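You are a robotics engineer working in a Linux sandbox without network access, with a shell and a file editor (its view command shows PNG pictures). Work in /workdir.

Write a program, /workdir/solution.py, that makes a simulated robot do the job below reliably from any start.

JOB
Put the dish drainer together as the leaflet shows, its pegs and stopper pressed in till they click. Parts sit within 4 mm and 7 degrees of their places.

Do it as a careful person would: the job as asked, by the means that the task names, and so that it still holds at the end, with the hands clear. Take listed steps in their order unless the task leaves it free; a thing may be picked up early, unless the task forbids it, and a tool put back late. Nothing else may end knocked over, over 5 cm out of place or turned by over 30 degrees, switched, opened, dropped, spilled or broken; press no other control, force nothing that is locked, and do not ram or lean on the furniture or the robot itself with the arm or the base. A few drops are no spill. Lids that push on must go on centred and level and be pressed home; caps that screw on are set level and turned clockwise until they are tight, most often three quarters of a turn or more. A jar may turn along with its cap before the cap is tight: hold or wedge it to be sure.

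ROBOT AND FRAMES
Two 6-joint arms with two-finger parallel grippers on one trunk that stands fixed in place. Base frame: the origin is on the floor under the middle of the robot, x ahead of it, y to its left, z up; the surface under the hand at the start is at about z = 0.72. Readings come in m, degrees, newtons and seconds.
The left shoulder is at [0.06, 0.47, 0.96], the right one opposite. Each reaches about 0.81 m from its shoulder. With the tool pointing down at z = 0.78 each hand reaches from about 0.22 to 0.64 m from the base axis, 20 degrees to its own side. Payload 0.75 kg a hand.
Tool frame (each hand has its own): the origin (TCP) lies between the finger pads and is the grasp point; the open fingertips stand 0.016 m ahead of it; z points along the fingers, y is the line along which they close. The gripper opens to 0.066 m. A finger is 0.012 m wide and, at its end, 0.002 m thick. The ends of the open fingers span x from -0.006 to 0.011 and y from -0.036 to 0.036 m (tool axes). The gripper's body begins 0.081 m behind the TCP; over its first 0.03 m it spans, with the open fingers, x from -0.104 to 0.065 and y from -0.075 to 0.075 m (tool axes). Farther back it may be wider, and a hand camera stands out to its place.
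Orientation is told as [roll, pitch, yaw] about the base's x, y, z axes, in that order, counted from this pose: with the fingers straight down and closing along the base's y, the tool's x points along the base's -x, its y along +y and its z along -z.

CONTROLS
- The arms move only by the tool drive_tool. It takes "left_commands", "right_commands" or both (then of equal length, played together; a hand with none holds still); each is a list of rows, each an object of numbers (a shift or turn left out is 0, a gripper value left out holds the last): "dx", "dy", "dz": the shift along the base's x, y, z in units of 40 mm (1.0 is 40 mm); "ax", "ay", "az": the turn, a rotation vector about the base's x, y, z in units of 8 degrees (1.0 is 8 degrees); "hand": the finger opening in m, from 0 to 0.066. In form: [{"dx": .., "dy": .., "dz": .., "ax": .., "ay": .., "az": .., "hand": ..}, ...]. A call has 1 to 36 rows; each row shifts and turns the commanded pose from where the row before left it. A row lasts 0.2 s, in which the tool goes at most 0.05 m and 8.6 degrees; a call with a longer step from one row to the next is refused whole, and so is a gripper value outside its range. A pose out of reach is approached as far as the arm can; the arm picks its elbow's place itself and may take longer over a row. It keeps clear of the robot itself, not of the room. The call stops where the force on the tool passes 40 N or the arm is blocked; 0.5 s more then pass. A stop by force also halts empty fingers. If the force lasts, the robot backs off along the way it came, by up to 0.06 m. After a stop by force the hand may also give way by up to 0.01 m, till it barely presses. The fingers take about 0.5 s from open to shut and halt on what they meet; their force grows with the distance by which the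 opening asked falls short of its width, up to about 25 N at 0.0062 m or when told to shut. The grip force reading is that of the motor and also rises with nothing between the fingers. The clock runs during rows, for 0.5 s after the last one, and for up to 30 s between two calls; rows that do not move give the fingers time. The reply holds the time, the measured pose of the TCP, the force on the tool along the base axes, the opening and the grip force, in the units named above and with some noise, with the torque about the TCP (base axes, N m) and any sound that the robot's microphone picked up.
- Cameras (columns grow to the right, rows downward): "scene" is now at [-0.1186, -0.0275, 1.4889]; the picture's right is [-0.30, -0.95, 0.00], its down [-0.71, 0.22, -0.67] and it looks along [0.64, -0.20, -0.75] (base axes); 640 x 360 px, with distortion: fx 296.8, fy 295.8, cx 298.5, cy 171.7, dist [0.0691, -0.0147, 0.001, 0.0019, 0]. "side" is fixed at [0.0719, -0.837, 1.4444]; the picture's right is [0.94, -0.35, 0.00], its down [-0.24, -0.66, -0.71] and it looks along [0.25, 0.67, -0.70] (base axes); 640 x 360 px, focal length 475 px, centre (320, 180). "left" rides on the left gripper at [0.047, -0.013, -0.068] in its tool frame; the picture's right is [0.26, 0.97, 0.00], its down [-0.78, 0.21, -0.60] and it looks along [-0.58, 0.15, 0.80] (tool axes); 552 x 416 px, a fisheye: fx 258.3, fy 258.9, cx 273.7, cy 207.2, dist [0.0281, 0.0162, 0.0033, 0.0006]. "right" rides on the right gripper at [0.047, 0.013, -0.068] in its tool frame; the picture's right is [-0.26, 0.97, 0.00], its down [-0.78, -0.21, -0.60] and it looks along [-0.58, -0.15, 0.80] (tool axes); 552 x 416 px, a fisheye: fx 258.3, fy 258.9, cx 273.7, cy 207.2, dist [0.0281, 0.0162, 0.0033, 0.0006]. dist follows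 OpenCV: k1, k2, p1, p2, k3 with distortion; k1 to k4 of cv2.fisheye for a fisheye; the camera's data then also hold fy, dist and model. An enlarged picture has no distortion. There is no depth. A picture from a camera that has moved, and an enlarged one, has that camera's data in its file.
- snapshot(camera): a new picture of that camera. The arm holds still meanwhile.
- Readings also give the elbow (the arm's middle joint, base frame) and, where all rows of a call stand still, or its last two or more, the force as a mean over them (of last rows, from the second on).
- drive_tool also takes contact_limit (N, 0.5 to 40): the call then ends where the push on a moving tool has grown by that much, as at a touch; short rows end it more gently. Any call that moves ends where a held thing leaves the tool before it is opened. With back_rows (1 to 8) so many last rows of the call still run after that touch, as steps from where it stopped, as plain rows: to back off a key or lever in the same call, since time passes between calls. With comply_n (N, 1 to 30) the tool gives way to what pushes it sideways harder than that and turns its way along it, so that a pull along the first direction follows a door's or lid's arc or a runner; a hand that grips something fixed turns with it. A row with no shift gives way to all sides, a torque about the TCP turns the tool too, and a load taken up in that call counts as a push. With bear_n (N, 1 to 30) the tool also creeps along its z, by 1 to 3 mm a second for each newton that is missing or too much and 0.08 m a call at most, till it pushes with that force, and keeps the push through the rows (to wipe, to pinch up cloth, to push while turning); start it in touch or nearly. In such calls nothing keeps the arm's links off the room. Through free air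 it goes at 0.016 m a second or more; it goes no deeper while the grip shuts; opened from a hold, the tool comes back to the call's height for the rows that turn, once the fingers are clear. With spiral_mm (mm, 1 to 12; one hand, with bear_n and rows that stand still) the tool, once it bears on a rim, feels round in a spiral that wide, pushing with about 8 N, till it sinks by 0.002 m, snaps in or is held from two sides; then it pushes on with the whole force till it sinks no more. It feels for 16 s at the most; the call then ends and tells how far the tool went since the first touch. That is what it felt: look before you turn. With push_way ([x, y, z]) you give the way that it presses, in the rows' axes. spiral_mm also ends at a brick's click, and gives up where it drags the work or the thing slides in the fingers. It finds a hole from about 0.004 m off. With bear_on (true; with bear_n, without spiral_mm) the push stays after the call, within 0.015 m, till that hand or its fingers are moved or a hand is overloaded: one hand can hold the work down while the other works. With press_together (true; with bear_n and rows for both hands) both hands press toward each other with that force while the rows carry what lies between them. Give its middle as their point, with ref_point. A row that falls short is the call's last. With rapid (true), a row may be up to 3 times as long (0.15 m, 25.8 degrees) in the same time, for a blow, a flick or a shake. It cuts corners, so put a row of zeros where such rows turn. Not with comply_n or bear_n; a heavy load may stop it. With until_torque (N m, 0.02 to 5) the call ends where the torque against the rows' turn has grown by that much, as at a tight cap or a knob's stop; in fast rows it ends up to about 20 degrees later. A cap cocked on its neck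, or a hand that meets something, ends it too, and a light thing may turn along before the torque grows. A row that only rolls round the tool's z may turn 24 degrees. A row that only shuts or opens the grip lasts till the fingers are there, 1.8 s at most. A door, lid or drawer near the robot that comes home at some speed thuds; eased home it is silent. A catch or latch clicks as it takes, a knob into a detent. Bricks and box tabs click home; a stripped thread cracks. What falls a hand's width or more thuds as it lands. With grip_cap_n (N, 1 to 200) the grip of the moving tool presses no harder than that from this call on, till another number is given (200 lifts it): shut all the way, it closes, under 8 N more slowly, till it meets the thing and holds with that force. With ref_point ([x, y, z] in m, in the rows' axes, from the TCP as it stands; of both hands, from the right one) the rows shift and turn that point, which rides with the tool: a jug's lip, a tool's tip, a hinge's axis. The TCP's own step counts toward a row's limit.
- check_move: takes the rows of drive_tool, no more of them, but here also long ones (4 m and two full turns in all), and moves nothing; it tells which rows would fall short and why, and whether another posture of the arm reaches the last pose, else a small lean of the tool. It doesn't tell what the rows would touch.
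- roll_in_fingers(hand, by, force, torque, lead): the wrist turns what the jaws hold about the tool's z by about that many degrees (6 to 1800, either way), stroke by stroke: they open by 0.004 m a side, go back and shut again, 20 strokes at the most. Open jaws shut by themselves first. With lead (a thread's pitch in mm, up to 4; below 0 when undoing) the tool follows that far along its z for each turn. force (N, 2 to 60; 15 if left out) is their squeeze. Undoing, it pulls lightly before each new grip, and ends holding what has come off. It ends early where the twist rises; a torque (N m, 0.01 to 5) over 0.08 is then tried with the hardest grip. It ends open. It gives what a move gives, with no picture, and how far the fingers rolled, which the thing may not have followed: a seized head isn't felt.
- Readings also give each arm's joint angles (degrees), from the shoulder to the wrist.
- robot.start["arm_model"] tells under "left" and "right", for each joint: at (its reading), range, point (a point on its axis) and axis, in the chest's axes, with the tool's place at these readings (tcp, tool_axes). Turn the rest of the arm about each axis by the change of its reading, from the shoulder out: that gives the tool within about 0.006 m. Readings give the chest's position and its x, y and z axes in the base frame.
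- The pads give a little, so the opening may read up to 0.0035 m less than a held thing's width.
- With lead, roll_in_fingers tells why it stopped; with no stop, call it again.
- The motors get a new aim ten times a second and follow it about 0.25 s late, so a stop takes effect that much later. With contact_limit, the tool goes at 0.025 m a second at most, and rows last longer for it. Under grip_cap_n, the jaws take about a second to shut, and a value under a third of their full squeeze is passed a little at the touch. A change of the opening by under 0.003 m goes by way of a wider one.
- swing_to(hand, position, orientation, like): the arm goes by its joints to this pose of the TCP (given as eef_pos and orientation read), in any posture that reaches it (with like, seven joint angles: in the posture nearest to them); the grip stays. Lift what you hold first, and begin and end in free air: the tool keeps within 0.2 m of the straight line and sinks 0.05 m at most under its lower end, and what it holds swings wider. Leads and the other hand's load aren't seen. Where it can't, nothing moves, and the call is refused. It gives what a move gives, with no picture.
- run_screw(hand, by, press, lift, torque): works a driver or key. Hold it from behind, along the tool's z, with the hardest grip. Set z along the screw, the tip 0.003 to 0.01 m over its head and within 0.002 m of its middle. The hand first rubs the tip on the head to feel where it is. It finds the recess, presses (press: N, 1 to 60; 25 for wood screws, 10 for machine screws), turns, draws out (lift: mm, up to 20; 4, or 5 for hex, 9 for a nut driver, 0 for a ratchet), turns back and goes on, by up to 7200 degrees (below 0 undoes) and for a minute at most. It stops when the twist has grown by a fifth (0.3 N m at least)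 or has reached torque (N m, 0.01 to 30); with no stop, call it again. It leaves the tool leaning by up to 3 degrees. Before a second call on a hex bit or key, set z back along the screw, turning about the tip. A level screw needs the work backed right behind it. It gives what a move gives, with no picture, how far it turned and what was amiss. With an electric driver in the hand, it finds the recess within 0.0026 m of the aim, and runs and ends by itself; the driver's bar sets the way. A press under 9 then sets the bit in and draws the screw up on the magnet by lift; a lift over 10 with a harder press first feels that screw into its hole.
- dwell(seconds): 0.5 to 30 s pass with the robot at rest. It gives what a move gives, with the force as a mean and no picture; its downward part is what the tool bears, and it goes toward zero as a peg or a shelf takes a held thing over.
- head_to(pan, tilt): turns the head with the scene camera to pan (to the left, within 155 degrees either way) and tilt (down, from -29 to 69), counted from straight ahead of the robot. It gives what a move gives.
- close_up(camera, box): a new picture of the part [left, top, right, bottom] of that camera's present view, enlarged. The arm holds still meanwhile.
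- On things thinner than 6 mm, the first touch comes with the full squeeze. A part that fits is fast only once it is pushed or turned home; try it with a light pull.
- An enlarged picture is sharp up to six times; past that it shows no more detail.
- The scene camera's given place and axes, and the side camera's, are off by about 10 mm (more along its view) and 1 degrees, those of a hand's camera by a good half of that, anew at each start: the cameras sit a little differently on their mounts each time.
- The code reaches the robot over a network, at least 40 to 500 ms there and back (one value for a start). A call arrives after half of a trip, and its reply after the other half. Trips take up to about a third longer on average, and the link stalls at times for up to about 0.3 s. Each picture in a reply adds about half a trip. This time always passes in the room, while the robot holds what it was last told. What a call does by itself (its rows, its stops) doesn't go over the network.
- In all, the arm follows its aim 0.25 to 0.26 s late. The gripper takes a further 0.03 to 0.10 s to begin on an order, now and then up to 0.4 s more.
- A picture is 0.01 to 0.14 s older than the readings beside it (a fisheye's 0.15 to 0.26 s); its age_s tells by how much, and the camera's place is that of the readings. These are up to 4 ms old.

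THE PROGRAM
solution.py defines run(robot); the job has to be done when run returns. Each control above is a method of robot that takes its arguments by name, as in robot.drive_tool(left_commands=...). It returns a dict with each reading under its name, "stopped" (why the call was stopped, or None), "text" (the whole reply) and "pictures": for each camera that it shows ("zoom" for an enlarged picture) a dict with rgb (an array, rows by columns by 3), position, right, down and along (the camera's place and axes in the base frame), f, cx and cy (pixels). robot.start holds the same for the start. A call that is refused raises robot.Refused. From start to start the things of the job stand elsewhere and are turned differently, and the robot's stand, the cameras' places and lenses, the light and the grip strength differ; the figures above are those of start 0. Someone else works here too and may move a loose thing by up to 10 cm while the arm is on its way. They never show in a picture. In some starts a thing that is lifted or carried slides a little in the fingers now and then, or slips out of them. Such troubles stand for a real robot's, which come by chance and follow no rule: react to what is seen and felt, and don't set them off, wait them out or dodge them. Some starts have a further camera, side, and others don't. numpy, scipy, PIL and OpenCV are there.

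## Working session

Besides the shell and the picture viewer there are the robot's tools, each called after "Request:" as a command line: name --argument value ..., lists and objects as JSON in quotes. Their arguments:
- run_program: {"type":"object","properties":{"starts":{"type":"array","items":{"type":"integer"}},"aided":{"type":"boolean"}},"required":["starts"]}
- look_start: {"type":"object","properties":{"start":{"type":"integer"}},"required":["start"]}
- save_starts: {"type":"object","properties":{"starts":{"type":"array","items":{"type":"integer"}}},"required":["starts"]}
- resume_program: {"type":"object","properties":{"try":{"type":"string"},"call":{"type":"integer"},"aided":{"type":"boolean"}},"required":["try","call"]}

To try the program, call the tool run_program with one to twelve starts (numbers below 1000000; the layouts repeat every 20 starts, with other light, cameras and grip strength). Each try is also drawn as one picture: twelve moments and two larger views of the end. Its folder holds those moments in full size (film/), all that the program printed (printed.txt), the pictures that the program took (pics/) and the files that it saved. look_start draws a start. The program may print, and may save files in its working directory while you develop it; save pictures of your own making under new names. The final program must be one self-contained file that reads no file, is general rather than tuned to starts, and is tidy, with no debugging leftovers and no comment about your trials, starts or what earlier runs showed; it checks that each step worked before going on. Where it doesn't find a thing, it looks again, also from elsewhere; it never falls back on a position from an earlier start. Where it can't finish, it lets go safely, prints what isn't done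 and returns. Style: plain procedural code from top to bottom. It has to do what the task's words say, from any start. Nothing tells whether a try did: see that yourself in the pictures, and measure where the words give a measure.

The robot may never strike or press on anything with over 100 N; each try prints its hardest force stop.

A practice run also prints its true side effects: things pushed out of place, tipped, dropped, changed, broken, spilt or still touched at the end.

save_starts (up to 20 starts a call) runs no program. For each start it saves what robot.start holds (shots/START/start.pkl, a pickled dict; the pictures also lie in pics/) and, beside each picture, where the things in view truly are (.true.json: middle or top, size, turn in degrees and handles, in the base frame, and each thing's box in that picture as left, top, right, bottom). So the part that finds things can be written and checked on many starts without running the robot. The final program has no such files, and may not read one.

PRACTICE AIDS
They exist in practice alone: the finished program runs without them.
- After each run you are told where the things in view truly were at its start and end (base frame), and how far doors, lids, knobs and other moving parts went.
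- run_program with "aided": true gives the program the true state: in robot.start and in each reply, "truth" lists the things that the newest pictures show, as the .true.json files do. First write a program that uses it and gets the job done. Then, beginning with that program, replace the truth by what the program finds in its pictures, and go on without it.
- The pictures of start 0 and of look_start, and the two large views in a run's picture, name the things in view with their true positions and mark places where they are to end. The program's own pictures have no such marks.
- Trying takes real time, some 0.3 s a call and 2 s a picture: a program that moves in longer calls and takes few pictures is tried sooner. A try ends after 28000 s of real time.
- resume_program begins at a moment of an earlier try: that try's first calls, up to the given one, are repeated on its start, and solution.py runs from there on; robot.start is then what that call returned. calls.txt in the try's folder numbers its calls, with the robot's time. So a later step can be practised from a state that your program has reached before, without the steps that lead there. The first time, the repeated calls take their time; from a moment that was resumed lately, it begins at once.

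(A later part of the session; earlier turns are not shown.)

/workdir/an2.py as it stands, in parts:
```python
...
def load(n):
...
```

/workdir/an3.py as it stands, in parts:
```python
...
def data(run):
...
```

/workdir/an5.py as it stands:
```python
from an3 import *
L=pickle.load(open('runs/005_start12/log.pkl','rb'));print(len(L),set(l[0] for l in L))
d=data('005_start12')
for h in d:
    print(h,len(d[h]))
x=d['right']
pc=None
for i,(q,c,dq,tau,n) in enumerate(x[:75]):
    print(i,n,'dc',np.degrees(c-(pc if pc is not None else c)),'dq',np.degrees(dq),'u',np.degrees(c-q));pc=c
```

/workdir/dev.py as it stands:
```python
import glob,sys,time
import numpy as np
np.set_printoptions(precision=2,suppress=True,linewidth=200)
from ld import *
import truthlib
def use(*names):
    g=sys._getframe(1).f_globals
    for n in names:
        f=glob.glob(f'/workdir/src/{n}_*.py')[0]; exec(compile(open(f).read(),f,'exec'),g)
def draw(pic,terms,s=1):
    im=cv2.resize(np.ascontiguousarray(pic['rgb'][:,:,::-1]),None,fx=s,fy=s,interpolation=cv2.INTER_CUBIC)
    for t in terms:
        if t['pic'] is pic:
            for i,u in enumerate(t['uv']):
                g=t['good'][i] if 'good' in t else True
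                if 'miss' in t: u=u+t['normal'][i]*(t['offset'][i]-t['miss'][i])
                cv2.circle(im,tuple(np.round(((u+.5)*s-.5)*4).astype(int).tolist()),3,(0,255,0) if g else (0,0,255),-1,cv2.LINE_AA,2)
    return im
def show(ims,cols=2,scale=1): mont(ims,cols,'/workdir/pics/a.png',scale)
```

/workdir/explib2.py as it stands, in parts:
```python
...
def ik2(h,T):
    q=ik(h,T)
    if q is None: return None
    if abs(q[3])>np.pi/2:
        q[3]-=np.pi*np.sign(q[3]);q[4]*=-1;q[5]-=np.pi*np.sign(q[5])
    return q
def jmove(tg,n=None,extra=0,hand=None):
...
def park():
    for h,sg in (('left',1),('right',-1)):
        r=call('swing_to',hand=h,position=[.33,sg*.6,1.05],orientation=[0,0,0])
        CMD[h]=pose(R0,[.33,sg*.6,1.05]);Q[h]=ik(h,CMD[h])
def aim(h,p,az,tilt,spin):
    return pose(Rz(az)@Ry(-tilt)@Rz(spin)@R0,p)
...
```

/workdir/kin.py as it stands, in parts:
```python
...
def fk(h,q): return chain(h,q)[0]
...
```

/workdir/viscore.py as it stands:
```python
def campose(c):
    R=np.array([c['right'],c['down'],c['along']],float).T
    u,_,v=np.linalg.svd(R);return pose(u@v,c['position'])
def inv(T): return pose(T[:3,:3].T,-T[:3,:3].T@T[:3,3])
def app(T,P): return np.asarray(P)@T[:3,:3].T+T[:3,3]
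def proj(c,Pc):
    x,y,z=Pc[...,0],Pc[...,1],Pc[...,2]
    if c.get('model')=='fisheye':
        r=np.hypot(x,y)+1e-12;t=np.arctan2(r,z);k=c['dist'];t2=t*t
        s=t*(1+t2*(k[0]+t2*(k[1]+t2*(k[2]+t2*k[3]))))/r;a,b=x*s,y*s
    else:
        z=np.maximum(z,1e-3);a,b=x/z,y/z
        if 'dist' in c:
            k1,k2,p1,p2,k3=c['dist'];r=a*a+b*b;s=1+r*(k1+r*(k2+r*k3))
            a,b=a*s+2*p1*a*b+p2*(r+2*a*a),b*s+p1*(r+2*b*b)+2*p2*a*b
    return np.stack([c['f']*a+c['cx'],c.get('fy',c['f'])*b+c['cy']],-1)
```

```bash
cd /workdir && sed -i 's/enumerate(x\[:75\])/list(enumerate(x))[112:]/' an5.py && python an5.py | cut -c1-170 | sed 's/  */ /g'; python - <<'E'
import pickle
L=pickle.load(open('/workdir/runs/005_start12/log.pkl','rb'))
print([(i,l[0]) for i,l in enumerate(L) if l[0]!='drive_tool'])
print(L[150][2]['text'])
E
```

```text
197 {'swing_to', 'drive_tool', 'dwell'}
left 185
right 185
112 1 dc [0. 0. 0. 0. 0. 0.] dq [ 0.13 1.51 -1.29 -1.98 -0.98 -0.88] u [ 0.09 -0.08 -1.1 -0.34 -0.32 -0.4 ]
113 1 dc [ 0.2 -0.6 -0.1 -0.4 -0.79 -1.24] dq [ 0.08 0.06 -0.53 -0.5 -0.53 -1.6 ] u [ 0.21 -0.74 -0.67 -0.23 -0.58 -0.04]
114 1 dc [-0.37 -0.69 -0.65 0.69 -0.36 -0.64] dq [ 0.01 0.08 -0.61 0.3 -0.5 -0.8 ] u [-0.17 -1.51 -0.72 0.15 -0.44 0.12]
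115 4 dc [-1.08 -0.5 1.32 0.27 0.72 4.08] dq [-1.12 -0.11 0.23 0.38 0.61 3.99] u [-0.12 -1.9 0.38 0.04 -0.33 0.21]
116 1 dc [ 0.15 -1.42 -0.88 -0.16 0.07 -1.12] dq [-0.05 -0.42 0.05 0.5 0.14 -1.7 ] u [ 0.08 -2.89 -0.54 -0.62 -0.39 0.78]
117 1 dc [-0.33 -0.5 0.66 0.52 0.52 -0.03] dq [-0.22 -0.42 0.06 0.21 0.26 0.09] u [-0.03 -2.98 0.06 -0.31 -0.13 0.66]
118 2 dc [-0.05 2.83 4.22 0.1 3.03 -2.68] dq [-0.02 -0.28 4.58 -0.41 2.71 -1.4 ] u [-0.07 0.14 -0.31 0.2 0.19 -0.62]
119 3 dc [-0.18 -0.28 0.27 0.58 1.21 0.28] dq [-0.02 0.06 0.1 0.92 1.68 -0.59] u [-0.22 -0.2 -0.14 -0.14 -0.28 0.25]
120 1 dc [ 0.56 0.55 0.52 -0.31 -0.13 0.01] dq [ 0.1 0.27 0.49 -0.01 -0.11 -0.11] u [ 0.25 0.08 -0.11 -0.44 -0.3 0.36]
121 3 dc [ 0.62 1.47 -0.86 3.91 -5.94 4.49] dq [ 0.79 1.76 -0.14 3.09 -5.55 4.69] u [ 0.08 -0.22 -0.82 0.38 -0.69 0.16]
122 1 dc [ 1.49 0.67 -0.48 1.26 0.64 -0.5 ] dq [ 1.37 0.91 -0.95 1.52 0.27 -0.18] u [ 0.2 -0.46 -0.34 0.11 -0.33 -0.16]
123 3 dc [-0.63 0.22 0.66 -0.61 0.36 -0.38] dq [-0.44 0.07 0.16 0.27 0.12 -1.42] u [ 0.01 -0.31 0.15 -0.77 -0.08 0.88]
124 2 dc [-3.86 -4.17 -2.91 -3.13 1.99 -3.2 ] dq [-3.9 -2.05 -1.17 -3.38 1.62 -2.7 ] u [ 0.05 -2.43 -1.59 -0.52 0.28 0.37]
125 1 dc [-1.07 -0.92 -1.45 0.56 1.47 -1.23] dq [-1.12 -0.45 -2.27 0.1 2.15 -1.29] u [ 0.09 -2.9 -0.78 -0.06 -0.4 0.44]
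126 1 dc [-0.3 0.43 -0.44 -0.17 0.22 0.58] dq [-0.31 -0.04 -0.67 -0.01 0.27 0.3 ] u [ 0.1 -2.43 -0.55 -0.22 -0.44 0.72]
127 4 dc [ 4. -1.63 1.21 1.89 -2.19 0.31] dq [ 3.91 -0.98 0.4 1.49 -2.24 0.99] u [ 0.19 -3.08 0.26 0.17 -0.39 0.04]
128 1 dc [-0.61 0.68 0.56 1.27 0.8 -0.34] dq [-0.37 -0.08 0.56 1.71 0.57 -0.7 ] u [-0.04 -2.32 0.27 -0.27 -0.17 0.4 ]
129 1 dc [ 0.4 -0.6 -0.25 -0.17 0.56 0.2 ] dq [ 0.12 -0.15 0.13 -0.31 0.83 0.59] u [ 0.24 -2.77 -0.12 -0.13 -0.44 0.01]
130 2 dc [ 0.35 5.43 1.2 -4.14 -4.38 0.7 ] dq [ 0.26 2.62 0.81 -3.7 -3.79 0.1 ] u [ 0.33 0.03 0.27 -0.57 -1.03 0.61]
131 3 dc [ 0.49 -0.87 -0.31 -0.52 -0.76 0.83] dq [ 0.58 0.21 0.18 -1.01 -1.32 1.2 ] u [ 0.24 -1.05 -0.21 -0.09 -0.47 0.23]
132 1 dc [ 0.68 -0.63 0.47 -0.47 0.03 0.64] dq [ 0.66 0.03 0. -0.58 0. 0.7 ] u [ 0.26 -1.71 0.26 0.03 -0.44 0.17]
133 2 dc [ 1.47 -4.28 2.29 -0.55 1.56 1.77] dq [ 1.47 -2.58 1.77 -0.39 1.27 1.51] u [ 0.26 -3.41 0.78 -0.13 -0.16 0.43]
134 1 dc [-0.12 0.8 1.22 -0.32 1.27 0.54] dq [ 0.01 -0.14 1.25 -0.6 1.23 0.9 ] u [ 0.13 -2.46 0.75 0.15 -0.12 0.07]
135 3 dc [-0.13 -0.33 -0.6 0.66 0.1 -0.23] dq [ 0.01 0.04 -0.07 0.7 0.66 -0.4 ] u [-0.02 -2.83 0.23 0.12 -0.68 0.25]
136 2 dc [-0.03 4.07 -4.54 4.36 2.4 -2.37] dq [-0.04 1.55 -3.7 3.99 1.9 -1.7 ] u [-0.01 -0.32 -0.62 0.49 -0.17 -0.43]
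137 1 dc [ 0.1 -0.1 0.74 -0.14 0.4 -1.48] dq [ 0.01 0.01 0.03 0.3 0.52 -1.6 ] u [ 0.08 -0.43 0.09 0.05 -0.29 -0.31]
138 1 dc [-0.02 -0.54 -0.65 -0.21 0.47 -0.04] dq [ 0. 0.07 -0.2 -0. 0.81 -0.3 ] u [ 0.06 -1.04 -0.36 -0.16 -0.63 -0.05]
139 4 dc [-2.58 -3.1 0.38 -1.84 -2.85 -0.19] dq [-2.31 -0.98 0.12 -1.99 -2.79 -0.2 ] u [-0.21 -3.16 -0.1 -0.01 -0.69 -0.04]
140 1 dc [-0.77 -0.81 0.38 -1.14 -0.86 1.24] dq [-0.74 -0.92 0.05 -0.69 -1.04 0.8 ] u [-0.23 -3.06 0.23 -0.46 -0.51 0.4 ]
141 1 dc [-0.24 0.13 -0.42 -0.06 -0.36 0.31] dq [-0.23 0.03 -0.36 -0.41 0.02 0.29] u [-0.25 -2.95 0.18 -0.1 -0.89 0.42]
142 2 dc [-1.34 5.28 1.06 -1.95 2.69 -0.24] dq [-1.01 3.05 -0. -2.4 2.52 0.6 ] u [-0.58 -0.72 1.24 0.34 -0.71 -0.42]
143 3 dc [ 0.69 0.18 -1.43 -0.45 -1.47 -0.57] dq [ 0.23 0.38 -1.08 -0.63 -0.51 -0.4 ] u [-0.12 -0.92 0.9 0.52 -1.68 -0.59]
144 1 dc [-0.58 0.15 0.24 -0.25 0.58 -0.48] dq [-0.3 -0.01 0.06 0.01 -0.23 -0.4 ] u [-0.39 -0.77 1.08 0.26 -0.87 -0.67]
145 2 dc [ 4.92 -4.43 0.66 1.46 -2.34 2.81] dq [ 4.52 -1.95 0.92 1.23 -2.27 2.12] u [ 0.01 -3.25 0.82 0.5 -0.93 0.02]
146 1 dc [ 0.24 1.16 0.57 -1.23 -0.03 1.35] dq [ 0.26 -0.09 1. -1.11 -0.69 1.69] u [-0.02 -2. 0.39 0.38 -0.27 -0.32]
147 3 dc [ 0.49 -0.1 -0.22 0.55 -0.58 0.66] dq [ 0.44 0.02 -0.02 0.9 -0.22 0.21] u [ 0.03 -2.11 0.19 0.03 -0.63 0.12]
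148 19 dc [ 19.12 -49.81 46.28 3.9 55.17 20.91] dq [ 18.91 -50.39 46.39 3.87 54.07 20.88] u [ 0.24 -1.54 0.08 0.06 0.47 0.15]
149 1 dc [-1.02 2.07 -1.23 0.54 -0.88 -2.34] dq [-0.57 0.09 -0.13 0.55 -0.17 -1.99] u [-0.21 0.44 -1.02 0.05 -0.25 -0.2 ]
150 1 dc [ 0.22 -1.17 -0.72 0.87 -0.36 1.28] dq [-0.07 0.11 -1.22 0.83 -0.11 0.88] u [ 0.08 -0.84 -0.52 0.1 -0.5 0.2 ]
151 1 dc [-0.35 -0.29 -0.12 -0.19 0.62 0.21] dq [-0.13 -0. -0.02 -0.04 -0. 0.11] u [-0.14 -1.12 -0.61 -0.05 0.12 0.29]
152 4 dc [ 0.12 -0.75 -0.76 -3.34 2.52 1.91] dq [-0.11 -0.07 -0.83 -3.32 2.62 1.8 ] u [ 0.09 -1.8 -0.54 -0.07 0.02 0.4 ]
153 1 dc [-1.17 -0.24 -0.31 0. -0.75 -0.52] dq [-0.88 -0.45 -0.25 0.03 -0.09 0.02] u [-0.2 -1.59 -0.6 -0.1 -0.64 -0.14]
154 1 dc [-0.37 -0.53 0.39 -0.38 -0.46 0.1 ] dq [-0.42 -0.72 -0.02 -0.32 -0.61 -0.02] u [-0.15 -1.4 -0.19 -0.16 -0.49 -0.02]
155 2 dc [ 0.06 1.43 -0.22 3.89 -1.47 -2.06] dq [-0.01 -0.08 -0.03 3.42 -1.23 -1.59] u [-0.08 0.11 -0.38 0.31 -0.73 -0.48]
156 3 dc [-1.26 0.85 0.22 -1.27 1.43 -1.17] dq [-1.23 0.58 -0.03 -0.76 0.74 -1.41] u [-0.11 0.38 -0.13 -0.2 -0.04 -0.24]
157 1 dc [-0.21 -0.44 -0.64 -0.24 -0.61 -0.45] dq [-0.31 -0.03 -0.04 -0.26 -0.1 -0.77] u [-0.01 -0.04 -0.72 -0.17 -0.56 0.08]
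158 2 dc [ 1.54 0.18 3.35 2.05 -1.96 1.13] dq [ 1.23 0.08 2.53 1.63 -2.14 1. ] u [ 0.31 0.06 0.09 0.25 -0.37 0.21]
159 1 dc [ 0.32 0.09 1.37 0.92 0.73 -0.61] dq [ 0.18 -0.02 1.11 0.98 0.52 -0.3 ] u [ 0.45 0.17 0.35 0.2 -0.17 -0.1 ]
160 3 dc [-0.23 0.62 0.15 0.52 -0.56 -0.65] dq [ 0.12 0.64 0.32 0.32 -0.31 -0.4 ] u [ 0.1 0.16 0.18 0.4 -0.42 -0.35]
161 2 dc [ 5.29 -1.51 -3.88 -1.26 1.34 3.99] dq [ 5.31 0.06 -3.07 -0.82 0.87 3.77] u [ 0.08 -1.41 -0.62 -0.04 0.05 -0.13]
162 1 dc [-0.59 -0.7 -0.58 -0.08 -0.71 -1.41] dq [-0.24 -0.43 -0.52 -0.14 -0.23 -1.3 ] u [-0.28 -1.68 -0.68 0.01 -0.43 -0.24]
163 1 dc [-0.45 -0.34 0.48 -0.39 0.46 0.34] dq [-0.49 -0.09 -0.13 -0.36 0.03 -0.18] u [-0.24 -1.93 -0.07 -0.02 0. 0.29]
164 4 dc [-2.31 -2.07 0.81 -0.35 -1.67 3.21] dq [-2.36 -2.48 0.39 -0.28 -1.06 3.3 ] u [-0.19 -1.52 0.35 -0.09 -0.6 0.19]
165 1 dc [-0.84 -1.35 0.97 1.42 -1.12 1.08] dq [-0.81 -1.3 0.97 1. -1.29 0.9 ] u [-0.22 -1.57 0.35 0.32 -0.43 0.37]
166 1 dc [ 0.22 -0.37 0.05 -0.53 0.31 0.24] dq [-0.08 -0.31 0.1 -0.07 -0.02 0.29] u [ 0.08 -1.63 0.31 -0.14 -0.11 0.32]
167 3 dc [-0.62 5.51 -1.69 -1.41 3.59 -5.14] dq [-0.61 3.72 -0.73 -1.44 3.34 -4.89] u [ 0.07 0.16 -0.65 -0.11 0.14 0.07]
168 3 dc [-1.19 -0.71 -1.2 1.24 -1.47 -0.45] dq [-1.11 0.2 -1.43 0.9 -0.92 -0.42] u [-0.01 -0.75 -0.43 0.23 -0.42 0.04]
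169 1 dc [ 0.29 0.06 0.31 -0.64 -0.46 -0.25] dq [-0.02 -0.01 -0.02 -0.14 -0.23 -0.38] u [ 0.29 -0.68 -0.1 -0.27 -0.65 0.17]
170 2 dc [ 1.21 -0.22 0.99 0.13 4.22 -1.11] dq [ 1.17 0.01 0.51 -0.1 3.51 -0.8 ] u [ 0.33 -0.91 0.39 -0.05 0.06 -0.14]
171 1 dc [-1.26 -0.54 1.43 -1.32 1.25 -0.66] dq [-0.85 -0.12 1.57 -1.18 1.5 -0.81] u [-0.08 -1.32 0.25 -0.18 -0.19 0.01]
172 3 dc [-0.26 -0.61 0.01 -0.22 -0.47 0.31] dq [-0.2 -0.54 0.11 -0.19 -0.24 0.01] u [-0.14 -1.39 0.15 -0.22 -0.42 0.32]
173 2 dc [ 0.35 3.93 -1.59 1.52 -2.22 4.57] dq [-0. 2.37 -0.45 1.18 -2.35 4.18] u [ 0.21 0.18 -0.99 0.13 -0.29 0.7 ]
174 1 dc [ 1.04 -0.22 -0.68 0.1 -0.51 -0.58] dq [ 1.09 0.09 -0.63 0.11 -0.52 0.3 ] u [ 0.16 -0.13 -1.03 0.12 -0.27 -0.18]
175 1 dc [-0.4 -0.03 -0.31 0.54 -0.62 0.21] dq [-0. 0.02 -0.68 0.6 -0.18 0. ] u [-0.23 -0.18 -0.66 0.06 -0.72 0.02]
176 4 dc [ 2.75 -3.62 1.38 -2.29 -2.18 -0.83] dq [ 2.49 -2.3 0.4 -2.08 -2.29 -0.79] u [ 0.03 -1.5 0.32 -0.14 -0.61 -0.01]
177 1 dc [ 0.74 -0.01 -0.42 1.17 1.12 -0.35] dq [ 0.42 -0.03 0.01 0.99 0.69 -0.41] u [ 0.35 -1.47 -0.11 0.03 -0.19 0.05]
178 1 dc [-0.68 0.65 -0.68 0.04 -0.1 -0.33] dq [-0.24 -0.06 -0.03 -0. -0.02 -0.29] u [-0.09 -0.76 -0.76 0.07 -0.27 0. ]
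179 2 dc [-3.19 -1.86 4.07 -2.74 2.69 -2.21] dq [-3.14 -1.32 3.33 -2.58 2. -2.21] u [-0.14 -1.3 -0.02 -0.09 0.42 0. ]
180 3 dc [-0.15 -0.19 -0.81 0.63 1.05 -0.14] dq [-0.13 -0.02 -0.17 0.16 1.4 -0.11] u [-0.16 -1.47 -0.66 0.38 0.07 -0.03]
181 1 dc [-0.45 0.03 -0.39 0.22 -0.27 0.7 ] dq [-0.34 0.01 -0.35 0.3 0.01 0.63] u [-0.28 -1.45 -0.7 0.3 -0.2 0.04]
182 3 dc [ 0.37 3.72 -0.07 -1.64 -2.56 1.67] dq [-0.06 2.2 -0.32 -1.16 -2.22 1.1 ] u [ 0.16 0.07 -0.46 -0.18 -0.55 0.61]
183 1 dc [-0.18 0.64 1.24 -1.43 -1.39 1.43] dq [-0.01 0.65 0.35 -1.3 -1.39 1.6 ] u [-0.02 0.06 0.43 -0.31 -0.55 0.44]
184 3 dc [ 0.23 0.45 0.5 -0.16 0.67 -0.5 ] dq [ 0.21 0.45 0.61 -0.4 0.13 0.31] u [ 0.01 0.06 0.32 -0.07 -0.01 -0.37]
[(0, 'swing_to'), (1, 'swing_to'), (3, 'dwell'), (40, 'dwell'), (42, 'dwell'), (79, 'dwell'), (81, 'dwell'), (118, 'dwell'), (120, 'dwell'), (157, 'dwell'), (159, 'dwell'), (196, 'dwell')]
clock: 178.6
left_eef_pos: [0.7018, 0.4771, 0.8471]
left_orientation: [-3.3, -35.1, 2.0]
left_contact_force: [9.4, 1.0, -2.3]
left_torque: [-0.03, 0.29, 0.02]
left_gripper_width: 0.0662
left_finger_force: 0.0
left_joint angles: [-1.6, 44.5, 0.0, 69.4, 6.0, 31.2, -4.9]
left_elbow: [0.3127, 0.4781, 1.1303]
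right_eef_pos: [0.7032, -0.5138, 0.8542]
right_orientation: [-1.7, -35.8, 1.2]
right_contact_force: [-0.1, 0.7, -3.9]
right_torque: [0.04, 0.06, -0.01]
right_gripper_width: 0.066
right_finger_force: 0.1
right_joint angles: [-4.4, 44.2, 0.0, 68.8, 2.9, 31.3, -7.0]
right_elbow: [0.308, -0.4876, 1.1325]
left joints allow a turn about the tool's z of: [170.0, -180.0]
right joints allow a turn about the tool's z of: [180.0, -170.0]
chest position: [-0.0, -0.0, 0.9598]
chest axes: [[1.0, 0.0, 0.0], [0.0, 1.0, 0.0], [0.0, 0.0, 1.0]]
head pan, tilt: [10.5, 55.2]
```

```bash
cd /workdir && cat kin.py explib.py viscore.py explib2.py > solution.py && cat >> solution.py <<'E'
def main():
    rng=np.random.default_rng(3)
    park()
    q0={h:ik2(h,aim(h,[.5,sg*.2,.9],-sg*.6,.5,0)) for h,sg in (('left',1),('right',-1))}
    jmove(q0)
    def step(d,n,extra=0): jmove({h:Q[h]+np.radians(d)*([-1,1,1,-1,1,-1] if h=='left' else 1) for h in Q},n=n,extra=extra)
    for k in range(4): step(np.zeros(6),1)
    for s,size,n in ((1,.1,1),(-1,.3,1),(1,.3,4),(-1,.1,3),(1,.6,10),(-1,.6,3)):
        d=s*np.array([1,1,-1,1,1,1.])
        step(d*[1.,3,2,1.2,1.2,1.2],10)
        for k in range(9): step(d*size,n)
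        step(np.zeros(6),1);step(np.zeros(6),10)
E
```

```text
(no output)
```

Request:
run_program --starts '[41]' --aided true

```text
start 41: the program ran to its end; ended at 129 s after 79 calls; force stops 0; side effects: none; picture: runs/008_start41/film.png
truly, at the start (base frame, m): bamboo rail middle [0.32, 0.155, 0.742], turned -87.0 degrees; bamboo rail middle [0.32, -0.115, 0.742], turned -92.0 degrees; plate hoop middle [0.402, 0.3, 0.779], turned -90.0 degrees; plate hoop middle [0.44, 0.3, 0.779], turned -90.0 degrees; plate hoop middle [0.478, 0.3, 0.779], turned -90.0 degrees; plate hoop middle [0.516, 0.3, 0.779], turned -90.0 degrees; plate hoop middle [0.554, 0.3, 0.779], turned -90.0 degrees; plate hoop middle [0.592, 0.3, 0.779], turned -90.0 degrees; cutlery cup middle [0.518, -0.239, 0.777], turned -61.0 degrees; cup divider middle [0.435, -0.225, 0.786], turned -90.0 degrees; glass peg middle [0.57, -0.325, 0.792], turned -90.0 degrees; glass peg middle [0.51, -0.325, 0.792], turned -90.0 degrees; glass peg middle [0.45, -0.325, 0.792], turned -90.0 degrees; drain stopper middle [0.285, -0.345, 0.744], turned 24.0 degrees; oak work board middle [0.445, 0.02, 0.735], turned -90.0 degrees; drainer base middle [0.485, 0.02, 0.742], turned -90.0 degrees
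truly, at the end (base frame, m): bamboo rail middle [0.32, 0.155, 0.742], turned -87.0 degrees; bamboo rail middle [0.32, -0.115, 0.742], turned -92.0 degrees; plate hoop middle [0.402, 0.3, 0.779], turned -90.0 degrees; plate hoop middle [0.44, 0.3, 0.779], turned -90.0 degrees; plate hoop middle [0.478, 0.3, 0.779], turned -90.0 degrees; plate hoop middle [0.516, 0.3, 0.779], turned -90.0 degrees; plate hoop middle [0.554, 0.3, 0.779], turned -90.0 degrees; plate hoop middle [0.592, 0.3, 0.779], turned -90.0 degrees; cutlery cup middle [0.518, -0.239, 0.777], turned -61.0 degrees; cup divider middle [0.435, -0.225, 0.786], turned -90.0 degrees; glass peg middle [0.57, -0.325, 0.792], turned -90.0 degrees; glass peg middle [0.51, -0.325, 0.792], turned -90.0 degrees; glass peg middle [0.45, -0.325, 0.792], turned -90.0 degrees; drain stopper middle [0.285, -0.345, 0.744], turned 24.0 degrees; drainer base middle [0.485, 0.02, 0.742], turned -90.0 degrees; oak work board middle [0.445, 0.02, 0.735], turned -90.0 degrees
```

```bash
cd /workdir && cat > an5.py <<'E'
from an3 import *
d=data(sys.argv[1])
pc=None
for i,((q,c,dq,tau,n),(q2,c2,*_)) in enumerate(zip(d['right'],d['left'])):
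    f=lambda v:' '.join('%5.2f'%x for x in np.degrees(v))
    print('%2d %2d'%(i,n),'dc %5.2f'%np.degrees(c-(pc if pc is not None else c))[0],'u',f(c-q),' |',f((c2-q2)*[-1,1,1,-1,1,-1]));pc=c
E
python an5.py 008
```

```text
 0 14 dc  0.00 u -0.00 -0.16 -0.75  0.32 -0.62  0.08  |  0.03 -0.18 -0.82  0.45 -0.40 -0.51
 1  1 dc  0.00 u -0.08 -0.30 -0.63  0.32 -0.50  0.06  | -0.09 -0.31 -0.74  0.53 -0.30 -0.62
 2  1 dc  0.00 u -0.09 -0.32 -0.58  0.31 -0.41  0.06  | -0.10 -0.33 -0.71  0.53 -0.27 -0.62
 3  1 dc  0.00 u -0.12 -0.32 -0.56  0.31 -0.40  0.06  | -0.11 -0.33 -0.68  0.54 -0.22 -0.61
 4  1 dc  0.00 u -0.13 -0.33 -0.56  0.30 -0.33  0.06  | -0.12 -0.30 -0.67  0.53 -0.21 -0.61
 5 10 dc  1.00 u  0.11 -0.18 -0.94 -0.09  0.20  0.27  |  0.15 -0.33 -0.81  0.02  0.26  0.08
 6  1 dc  0.10 u  0.05 -0.25 -0.82  0.30  0.10 -0.03  |  0.03 -0.25 -0.84  0.34  0.29 -0.21
 7  1 dc  0.10 u  0.07 -0.28 -0.57  0.31 -0.23 -0.03  |  0.08 -0.16 -0.90  0.53  0.36 -0.12
 8  1 dc  0.10 u  0.10 -0.29 -0.64  0.42 -0.19  0.07  |  0.13 -0.27 -0.74 -0.36  0.19  0.48
 9  1 dc  0.10 u  0.04 -0.21 -0.66  0.52 -0.11 -0.02  |  0.19 -0.23 -0.81 -0.18  0.20  0.38
10  1 dc  0.10 u  0.15 -0.24 -0.73 -0.49 -0.01  0.58  |  0.06 -0.18 -0.85  0.02  0.29  0.18
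11  1 dc  0.10 u  0.24 -0.19 -0.78 -0.37  0.07  0.67  |  0.15 -0.27 -0.58 -0.18 -0.33  0.28
12  1 dc  0.10 u  0.15 -0.09 -0.87 -0.29  0.17  0.68  |  0.12 -0.26 -0.67 -0.07 -0.23  0.38
13  1 dc  0.10 u  0.20 -0.19 -0.83 -0.18  0.11  0.08  |  0.10 -0.25 -0.73  0.05 -0.11  0.29
14  1 dc  0.10 u  0.15 -0.19 -0.84 -0.08  0.19  0.08  |  0.17 -0.20 -0.75 -0.17 -0.01  0.38
15  1 dc  0.00 u  0.15 -0.20 -0.82 -0.07  0.22  0.07  |  0.16 -0.27 -0.73 -0.28  0.00  0.58
16 10 dc  0.00 u  0.12 -0.25 -0.72 -0.06  0.20  0.09  |  0.17 -0.32 -0.61 -0.28  0.01  0.58
17 10 dc -1.00 u -0.02 -2.46  0.07 -0.38 -0.20  0.18  | -0.04 -2.39  0.16  0.02 -0.50 -0.12
18  1 dc -0.30 u -0.12 -2.45  0.01 -0.09 -0.24 -0.13  | -0.07 -2.16 -0.12 -0.07 -0.20 -0.03
19  1 dc -0.30 u -0.20 -2.42  0.00  0.03 -0.33 -0.42  | -0.06 -2.48  0.18 -0.18 -0.49 -0.03
20  1 dc -0.30 u -0.12 -2.57  0.26 -0.27 -0.60  0.29  | -0.15 -2.38  0.26  0.01 -0.71 -0.32
21  1 dc -0.30 u -0.18 -2.46  0.32 -0.07 -0.82  0.08  | -0.17 -2.35  0.16  0.13 -0.59 -0.42
22  1 dc -0.30 u -0.09 -2.33  0.24 -0.09 -0.73  0.16  | -0.16 -2.23 -0.03  0.11 -0.31 -0.42
23  1 dc -0.30 u -0.11 -2.45  0.24 -0.06 -0.62 -0.11  | -0.02 -2.36  0.02 -0.18 -0.32  0.28
24  1 dc -0.30 u -0.13 -2.46  0.36 -0.07 -0.71 -0.22  | -0.04 -2.36  0.05 -0.17 -0.41  0.19
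25  1 dc -0.30 u -0.04 -2.44  0.16 -0.39 -0.59  0.58  | -0.09 -2.41  0.18 -0.07 -0.52 -0.02
26  1 dc -0.30 u -0.08 -2.40  0.22 -0.47 -0.73  0.48  | -0.17 -2.31  0.12  0.02 -0.62 -0.23
27  1 dc  0.00 u -0.07 -2.38  0.17 -0.47 -0.70  0.48  | -0.11 -2.27  0.08  0.02 -0.60 -0.22
28 10 dc  0.00 u -0.04 -2.28  0.04 -0.48 -0.61  0.49  | -0.07 -2.19  0.02  0.03 -0.63 -0.22
29 10 dc  1.00 u  0.20 -0.00 -0.88  0.33  0.08  0.28  |  0.21 -0.10 -0.87 -0.18  0.19  0.58
30  4 dc  0.30 u  0.26 -0.17 -0.76 -0.38  0.08  0.77  |  0.11 -0.08 -0.85  0.43  0.29  0.08
31  4 dc  0.30 u  0.20 -0.13 -0.84 -0.17  0.20  0.68  |  0.22 -0.16 -0.79 -0.27  0.17  0.59
32  4 dc  0.30 u  0.19 -0.20 -0.68  0.13 -0.12 -0.11  |  0.27 -0.27 -0.42  0.02 -0.40  0.49
33  4 dc  0.30 u  0.13 -0.22 -0.58  0.33 -0.12  0.07  |  0.14 -0.23 -0.63  0.03 -0.12  0.09
34  4 dc  0.30 u  0.05 -0.07 -0.68  0.52 -0.13 -0.11  |  0.10 -0.14 -0.74  0.33  0.09 -0.22
35  4 dc  0.30 u  0.26 -0.23 -0.63 -0.38 -0.00  0.68  |  0.18 -0.18 -0.67 -0.18  0.17  0.18
36  4 dc  0.30 u  0.23 -0.01 -0.85 -0.16  0.09  0.68  |  0.16 -0.18 -0.55 -0.00 -0.22 -0.04
37  4 dc  0.30 u  0.05 -0.04 -0.79  0.33 -0.05 -0.21  |  0.01 -0.15 -0.60  0.42 -0.08 -0.22
38  4 dc  0.30 u -0.09 -0.23 -0.54  0.64 -0.09 -0.42  |  0.11 -0.08 -0.67 -0.16 -0.02  0.39
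39  1 dc  0.00 u -0.12 -0.25 -0.47  0.62 -0.11 -0.42  |  0.11 -0.08 -0.65 -0.16 -0.02  0.39
40 10 dc  0.00 u -0.17 -0.28 -0.38  0.62 -0.12 -0.41  |  0.05 -0.18 -0.53 -0.18  0.00  0.39
41 10 dc -1.00 u -0.18 -2.38  0.33 -0.16 -0.72 -0.02  | -0.12 -2.36  0.43 -0.28 -0.74 -0.12
42  3 dc -0.10 u -0.12 -2.40  0.33 -0.28 -0.72  0.18  | -0.22 -2.21  0.13  0.51 -0.51 -0.53
43  3 dc -0.10 u -0.11 -2.48  0.40 -0.48 -0.84  0.27  | -0.31 -2.27  0.19  0.41 -0.59 -0.63
44  3 dc -0.10 u -0.20 -2.49  0.36  0.22 -0.60 -0.13  | -0.30 -2.35  0.31  0.33 -0.68 -0.71
45  3 dc -0.10 u -0.23 -2.57  0.45  0.11 -0.71 -0.23  | -0.10 -2.41  0.36 -0.05 -0.79 -0.40
46  3 dc -0.10 u -0.21 -2.61  0.51  0.01 -0.82 -0.23  | -0.19 -2.45  0.46 -0.06 -0.62 -0.21
47  3 dc -0.10 u -0.18 -2.61  0.33 -0.26 -0.31 -0.02  | -0.15 -2.55  0.51 -0.29 -0.73 -0.03
48  3 dc -0.10 u -0.18 -2.62  0.36 -0.36 -0.42  0.08  | -0.24 -2.59  0.59 -0.18 -0.84 -0.12
49  3 dc -0.10 u -0.20 -2.68  0.43 -0.07 -0.62 -0.02  | -0.24 -2.53  0.65  0.10 -0.84 -0.14
50  3 dc -0.10 u -0.27 -2.75  0.53 -0.08 -0.73 -0.13  | -0.11 -2.59  0.66 -0.28 -0.91  0.17
51  1 dc  0.00 u -0.21 -2.76  0.60 -0.08 -0.79 -0.12  | -0.10 -2.56  0.65 -0.28 -0.92  0.17
52 10 dc  0.00 u -0.23 -2.68  0.57 -0.08 -0.80 -0.12  | -0.10 -2.49  0.56 -0.28 -0.90  0.17
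53 10 dc  1.00 u  0.13 -0.38 -0.53 -0.16  0.00  0.38  |  0.05 -0.32 -0.47 -0.09 -0.11  0.18
54 10 dc  0.60 u -0.00 -0.49 -0.33  0.24 -0.30 -0.41  | -0.01 -0.58 -0.25 -0.28 -0.20  0.18
55 10 dc  0.60 u  0.09 -0.42 -0.33 -0.16 -0.19  0.28  |  0.03 -0.63 -0.17 -0.29 -0.34  0.18
56 10 dc  0.60 u -0.06 -0.48 -0.34  0.51 -0.20 -0.42  |  0.01 -0.54 -0.34  0.14  0.09 -0.11
57 10 dc  0.60 u  0.02 -0.66 -0.22  0.12 -0.17  0.08  | -0.09 -0.64 -0.18  0.23 -0.24 -0.42
58 10 dc  0.60 u  0.11 -0.82 -0.06  0.04 -0.21  0.29  |  0.12 -0.63 -0.28  0.03 -0.01  0.18
59 10 dc  0.60 u  0.02 -0.78 -0.24  0.22 -0.10  0.06  |  0.12 -0.71 -0.18 -0.05 -0.12  0.09
60 10 dc  0.60 u  0.04 -0.68 -0.32 -0.05 -0.09  0.18  |  0.12 -0.83 -0.34 -0.17  0.01  0.28
61 10 dc  0.60 u  0.00 -0.77 -0.42  0.03  0.20  0.18  |  0.04 -0.84 -0.16 -0.30 -0.12  0.07
62 10 dc  0.60 u  0.04 -0.81 -0.34  0.23  0.11  0.08  | -0.05 -0.72 -0.47  0.10  0.28 -0.14
63  1 dc  0.00 u  0.03 -0.85 -0.27  0.24  0.07  0.09  | -0.08 -0.73 -0.46  0.14  0.29 -0.21
64 10 dc  0.00 u -0.03 -0.88 -0.17  0.22  0.07  0.08  | -0.09 -0.74 -0.37  0.14  0.26 -0.21
65 10 dc -1.00 u -0.24 -3.30  0.84 -0.16 -0.71 -0.61  | -0.31 -3.16  0.58  0.04 -0.40 -0.51
66  3 dc -0.60 u -0.16 -3.09  0.35 -0.49 -0.11 -0.02  | -0.21 -3.15  0.66 -0.37 -0.62 -0.32
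67  3 dc -0.60 u -0.22 -3.16  0.64 -0.26 -0.53 -0.31  | -0.21 -3.02  0.57 -0.17 -0.48 -0.32
68  3 dc -0.60 u -0.30 -3.19  0.77 -0.06 -0.60 -0.62  | -0.24 -2.97  0.54  0.13 -0.52 -0.52
69  3 dc -0.60 u -0.25 -3.22  0.70 -0.07 -0.63 -0.51  | -0.24 -3.08  0.58 -0.38 -0.59 -0.31
70  3 dc -0.60 u -0.26 -3.08  0.57 -0.09 -0.40 -0.53  | -0.27 -2.94  0.60 -0.00 -0.59 -0.53
71  3 dc -0.60 u -0.20 -3.00  0.52 -0.27 -0.52 -0.32  | -0.24 -3.00  0.55 -0.18 -0.51 -0.32
72  3 dc -0.60 u -0.32 -3.07  0.75 -0.07 -0.92 -0.61  | -0.27 -2.95  0.58 -0.36 -0.60 -0.21
73  3 dc -0.60 u -0.27 -3.01  0.62 -0.06 -0.62 -0.81  | -0.29 -3.03  0.97 -0.07 -1.08 -0.62
74  3 dc -0.60 u -0.37 -3.01  0.65 -0.07 -0.71 -0.62  | -0.30 -2.89  0.65 -0.17 -0.71 -0.12
75  1 dc  0.00 u -0.37 -2.98  0.61  0.00 -0.73 -0.63  | -0.28 -2.86  0.63 -0.16 -0.71 -0.12
76 10 dc  0.00 u -0.33 -2.88  0.49  0.02 -0.69 -0.63  | -0.28 -2.78  0.52 -0.08 -0.63 -0.13
```

```bash
cd /workdir && cat > an6.py <<'E'
from an3 import *
d=data(sys.argv[1])
f=lambda v:' '.join('%5.2f'%x for x in v)
pq=None
for i,(q,c,dq,tau,n) in enumerate(d['right'][:54]):
    A,B=fk('right',q),fk('right',c)
    w=Rot.from_matrix(A[:3,:3].T@B[:3,:3]).as_rotvec(degrees=True)
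    print('%2d %2d'%(i,n),'q',f(np.degrees(q)),'dq',f(np.degrees(dq)),'ep',f((B-A)[:3,3]*1e3),'er(tool)',f(w))
E
python an6.py 008
```

```text
 0 14 q 30.89 20.18 99.89  2.81 32.90 -5.79 dq 56.41 29.71 -4.21  2.71 -54.41 19.79 ep  5.20  3.70  7.11 er(tool) -0.06 -1.54  0.33
 1  1 q 30.97 20.32 99.77  2.82 32.78 -5.78 dq  0.08  0.14 -0.12  0.01 -0.12  0.01 ep  4.83  2.62  7.48 er(tool) -0.03 -1.45  0.38
 2  1 q 30.98 20.34 99.72  2.82 32.69 -5.78 dq  0.01  0.01 -0.05  0.00 -0.09  0.00 ep  4.40  2.30  7.17 er(tool) -0.03 -1.33  0.38
 3  1 q 31.00 20.34 99.70  2.83 32.68 -5.77 dq  0.03  0.00 -0.02  0.01 -0.01  0.00 ep  4.41  2.02  7.07 er(tool) -0.02 -1.30  0.40
 4  1 q 31.02 20.35 99.70  2.83 32.61 -5.77 dq  0.01  0.01 -0.00  0.00 -0.07  0.00 ep  4.27  1.81  7.03 er(tool) -0.02 -1.24  0.40
 5 10 q 31.77 23.20 98.08  4.42 33.28 -4.78 dq  0.76  2.84 -1.62  1.59  0.67  0.99 ep  3.84  3.45  6.98 er(tool)  0.00 -0.92  0.05
 6  1 q 31.94 23.37 97.85  4.13 33.48 -4.38 dq  0.17  0.17 -0.23 -0.29  0.20  0.40 ep  3.54  3.40  7.05 er(tool) -0.18 -0.98  0.14
 7  1 q 32.02 23.50 97.51  4.22 33.90 -4.28 dq  0.07  0.14 -0.34  0.09  0.42  0.10 ep  3.13  3.39  6.40 er(tool) -0.18 -1.09  0.13
 8  1 q 32.09 23.61 97.48  4.21 33.97 -4.29 dq  0.08  0.11 -0.03 -0.01  0.07 -0.00 ep  3.16  3.91  6.84 er(tool) -0.25 -1.14  0.30
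 9  1 q 32.25 23.63 97.40  4.22 33.99 -4.10 dq  0.16  0.01 -0.07  0.00  0.02  0.19 ep  3.14  3.54  6.10 er(tool) -0.29 -1.00  0.34
10  1 q 32.24 23.76 97.37  5.32 33.99 -4.59 dq -0.01  0.13 -0.04  1.10 -0.00 -0.49 ep  3.64  2.75  6.50 er(tool)  0.21 -0.95 -0.00
11  1 q 32.25 23.81 97.32  5.30 34.01 -4.59 dq  0.01  0.05 -0.05 -0.02  0.01  0.00 ep  3.04  3.63  6.23 er(tool)  0.10 -0.87  0.11
12  1 q 32.44 23.81 97.31  5.32 34.01 -4.49 dq  0.19 -0.00 -0.01  0.02 -0.00  0.09 ep  3.41  3.17  5.69 er(tool)  0.08 -0.76  0.26
13  1 q 32.49 24.00 97.16  5.31 34.17 -3.79 dq  0.05  0.20 -0.14 -0.01  0.16  0.70 ep  3.14  3.79  6.44 er(tool) -0.00 -0.88 -0.30
14  1 q 32.63 24.11 97.08  5.32 34.19 -3.69 dq  0.15  0.10 -0.09  0.01  0.02  0.11 ep  3.10  3.52  6.41 er(tool) -0.04 -0.82 -0.19
15  1 q 32.64 24.12 97.05  5.30 34.16 -3.69 dq  0.01  0.02 -0.02 -0.02 -0.03  0.00 ep  2.94  3.40  6.39 er(tool) -0.05 -0.79 -0.17
16 10 q 32.66 24.17 96.96  5.30 34.18 -3.70 dq  0.03  0.05 -0.10 -0.00  0.02 -0.01 ep  2.72  2.99  6.32 er(tool) -0.04 -0.76 -0.13
17 10 q 31.81 23.38 98.17  4.41 33.38 -4.99 dq -0.86 -0.79  1.21 -0.89 -0.79 -1.29 ep  3.40  1.00 22.00 er(tool)  0.29 -2.57 -0.22
18  1 q 31.61 23.07 98.53  3.82 33.12 -4.98 dq -0.20 -0.31  0.36 -0.59 -0.26  0.01 ep  3.95  0.91 22.32 er(tool)  0.20 -2.67 -0.19
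19  1 q 31.39 22.74 98.83  3.40 32.91 -4.99 dq -0.22 -0.32  0.31 -0.42 -0.21 -0.01 ep  4.46  0.56 22.28 er(tool)  0.21 -2.75 -0.30
20  1 q 31.01 22.59 98.88  3.40 32.88 -6.00 dq -0.39 -0.16  0.04 -0.01 -0.03 -1.01 ep  3.91  0.41 22.40 er(tool)  0.38 -2.89  0.10
21  1 q 30.76 22.18 99.12  2.90 32.79 -6.09 dq -0.24 -0.41  0.24 -0.50 -0.09 -0.09 ep  4.09  0.31 21.40 er(tool)  0.34 -2.94  0.12
22  1 q 30.37 21.75 99.50  2.62 32.41 -6.47 dq -0.39 -0.43  0.38 -0.28 -0.39 -0.38 ep  3.67  0.96 20.63 er(tool)  0.32 -2.81  0.11
23  1 q 30.10 21.57 99.80  2.30 32.00 -6.50 dq -0.28 -0.18  0.30 -0.32 -0.41 -0.03 ep  3.53  0.70 21.52 er(tool)  0.33 -2.82 -0.11
24  1 q 29.82 21.28 99.98  2.01 31.79 -6.70 dq -0.28 -0.29  0.18 -0.29 -0.21 -0.19 ep  3.26  0.25 21.02 er(tool)  0.37 -2.79 -0.20
25  1 q 29.43 20.96 100.48  2.02 31.37 -7.79 dq -0.39 -0.32  0.49  0.01 -0.42 -1.09 ep  3.70  0.81 21.78 er(tool)  0.53 -2.82  0.24
26  1 q 29.16 20.62 100.72  1.80 31.21 -7.99 dq -0.26 -0.34  0.25 -0.22 -0.16 -0.20 ep  3.93  0.39 21.31 er(tool)  0.62 -2.86  0.11
27  1 q 29.16 20.59 100.77  1.80 31.18 -7.99 dq -0.00 -0.03  0.05 -0.00 -0.02 -0.00 ep  4.05  0.50 21.32 er(tool)  0.61 -2.85  0.11
28 10 q 29.13 20.50 100.90  1.81 31.09 -8.00 dq -0.03 -0.09  0.13  0.01 -0.09 -0.01 ep  4.22  0.91 21.12 er(tool)  0.59 -2.80  0.08
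29 10 q 29.89 21.22 99.82  2.20 31.60 -6.60 dq  0.76  0.72 -1.08  0.39  0.51  1.40 ep  3.00  4.49  5.34 er(tool) -0.21 -0.83  0.37
30  4 q 30.13 21.69 99.40  3.22 31.90 -6.78 dq  0.24  0.47 -0.43  1.02  0.30 -0.19 ep  2.89  3.58  6.03 er(tool)  0.14 -0.83  0.19
31  4 q 30.49 21.95 99.18  3.31 32.08 -6.40 dq  0.36  0.26 -0.21  0.09  0.18  0.39 ep  3.00  3.54  5.97 er(tool)  0.04 -0.76  0.33
32  4 q 30.80 22.32 98.71  3.31 32.70 -5.30 dq  0.31  0.38 -0.47 -0.00  0.62  1.10 ep  2.90  3.98  6.15 er(tool) -0.10 -1.00 -0.20
33  4 q 31.16 22.64 98.32  3.40 32.99 -5.19 dq  0.36  0.31 -0.39  0.09  0.30  0.11 ep  2.51  3.63  5.72 er(tool) -0.20 -0.93  0.21
34  4 q 31.53 22.79 98.12  3.51 33.31 -4.70 dq  0.38  0.15 -0.20  0.11  0.32  0.49 ep  3.05  3.60  5.02 er(tool) -0.28 -0.91  0.25
35  4 q 31.62 23.25 97.77  4.71 33.48 -5.19 dq  0.09  0.46 -0.35  1.20  0.17 -0.49 ep  2.46  3.49  5.86 er(tool)  0.11 -0.84  0.09
36  4 q 31.95 23.33 97.69  4.80 33.69 -4.89 dq  0.33  0.08 -0.08  0.08  0.21  0.31 ep  2.97  4.00  5.05 er(tool) -0.01 -0.76  0.29
37  4 q 32.43 23.66 97.33  4.60 34.12 -3.70 dq  0.48  0.34 -0.36 -0.19  0.43  1.19 ep  3.48  3.53  5.26 er(tool) -0.21 -0.89 -0.03
38  4 q 32.88 24.15 96.78  4.59 34.47 -3.19 dq  0.45  0.49 -0.55 -0.01  0.35  0.50 ep  3.03  2.41  5.58 er(tool) -0.32 -0.89  0.16
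39  1 q 32.91 24.17 96.71  4.61 34.49 -3.19 dq  0.03  0.02 -0.07  0.02  0.02  0.00 ep  2.92  2.01  5.38 er(tool) -0.30 -0.86  0.17
40 10 q 32.95 24.20 96.62  4.61 34.50 -3.20 dq  0.05  0.03 -0.09  0.00  0.01 -0.01 ep  2.77  1.40  5.11 er(tool) -0.28 -0.81  0.22
41 10 q 31.96 23.30 97.90  4.19 33.90 -4.80 dq -0.99 -0.90  1.29 -0.42 -0.60 -1.59 ep  4.00  0.07 20.50 er(tool)  0.28 -2.76 -0.07
42  3 q 31.80 23.22 98.01  4.21 33.80 -5.09 dq -0.16 -0.08  0.11  0.02 -0.10 -0.29 ep  3.86  0.37 20.72 er(tool)  0.32 -2.78 -0.03
43  3 q 31.70 23.20 98.04  4.31 33.82 -5.28 dq -0.10 -0.02  0.03  0.10  0.02 -0.20 ep  4.10  0.03 21.16 er(tool)  0.45 -2.90 -0.11
44  3 q 31.68 23.11 98.18  3.51 33.47 -4.99 dq -0.02 -0.09  0.14 -0.80 -0.34  0.30 ep  3.31  0.33 21.18 er(tool)  0.09 -2.73  0.16
45  3 q 31.62 23.09 98.19  3.52 33.49 -4.98 dq -0.06 -0.02  0.01  0.01  0.01  0.00 ep  3.54 -0.18 21.53 er(tool)  0.18 -2.83 -0.00
46  3 q 31.50 23.03 98.23  3.52 33.50 -5.08 dq -0.12 -0.06  0.04  0.00  0.02 -0.10 ep  3.60 -0.22 21.65 er(tool)  0.25 -2.92 -0.10
47  3 q 31.37 22.93 98.51  3.70 32.89 -5.40 dq -0.13 -0.09  0.28  0.17 -0.61 -0.31 ep  3.18 -0.64 21.98 er(tool)  0.35 -2.58 -0.15
48  3 q 31.26 22.84 98.58  3.70 32.90 -5.59 dq -0.11 -0.09  0.08  0.00  0.01 -0.20 ep  3.40 -0.68 22.06 er(tool)  0.42 -2.67 -0.14
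49  3 q 31.19 22.80 98.60  3.30 33.00 -5.59 dq -0.08 -0.04  0.02 -0.40  0.10 -0.00 ep  3.46 -0.28 22.46 er(tool)  0.30 -2.86  0.04
50  3 q 31.16 22.77 98.61  3.21 33.01 -5.58 dq -0.03 -0.04  0.00 -0.09  0.01  0.01 ep  3.69 -0.92 22.62 er(tool)  0.35 -2.94 -0.02
51  1 q 31.10 22.78 98.54  3.21 33.07 -5.60 dq -0.06  0.01 -0.07  0.00  0.06 -0.01 ep  3.23 -0.58 22.40 er(tool)  0.33 -2.94 -0.06
52 10 q 31.12 22.70 98.57  3.22 33.08 -5.59 dq  0.02 -0.08  0.03  0.01  0.01  0.00 ep  3.41 -0.68 21.89 er(tool)  0.34 -2.90 -0.05
53 10 q 31.75 23.40 97.67  4.49 33.48 -4.89 dq  0.64  0.70 -0.90  1.28  0.40  0.70 ep  2.56  2.65  6.58 er(tool)  0.05 -0.89  0.09
```

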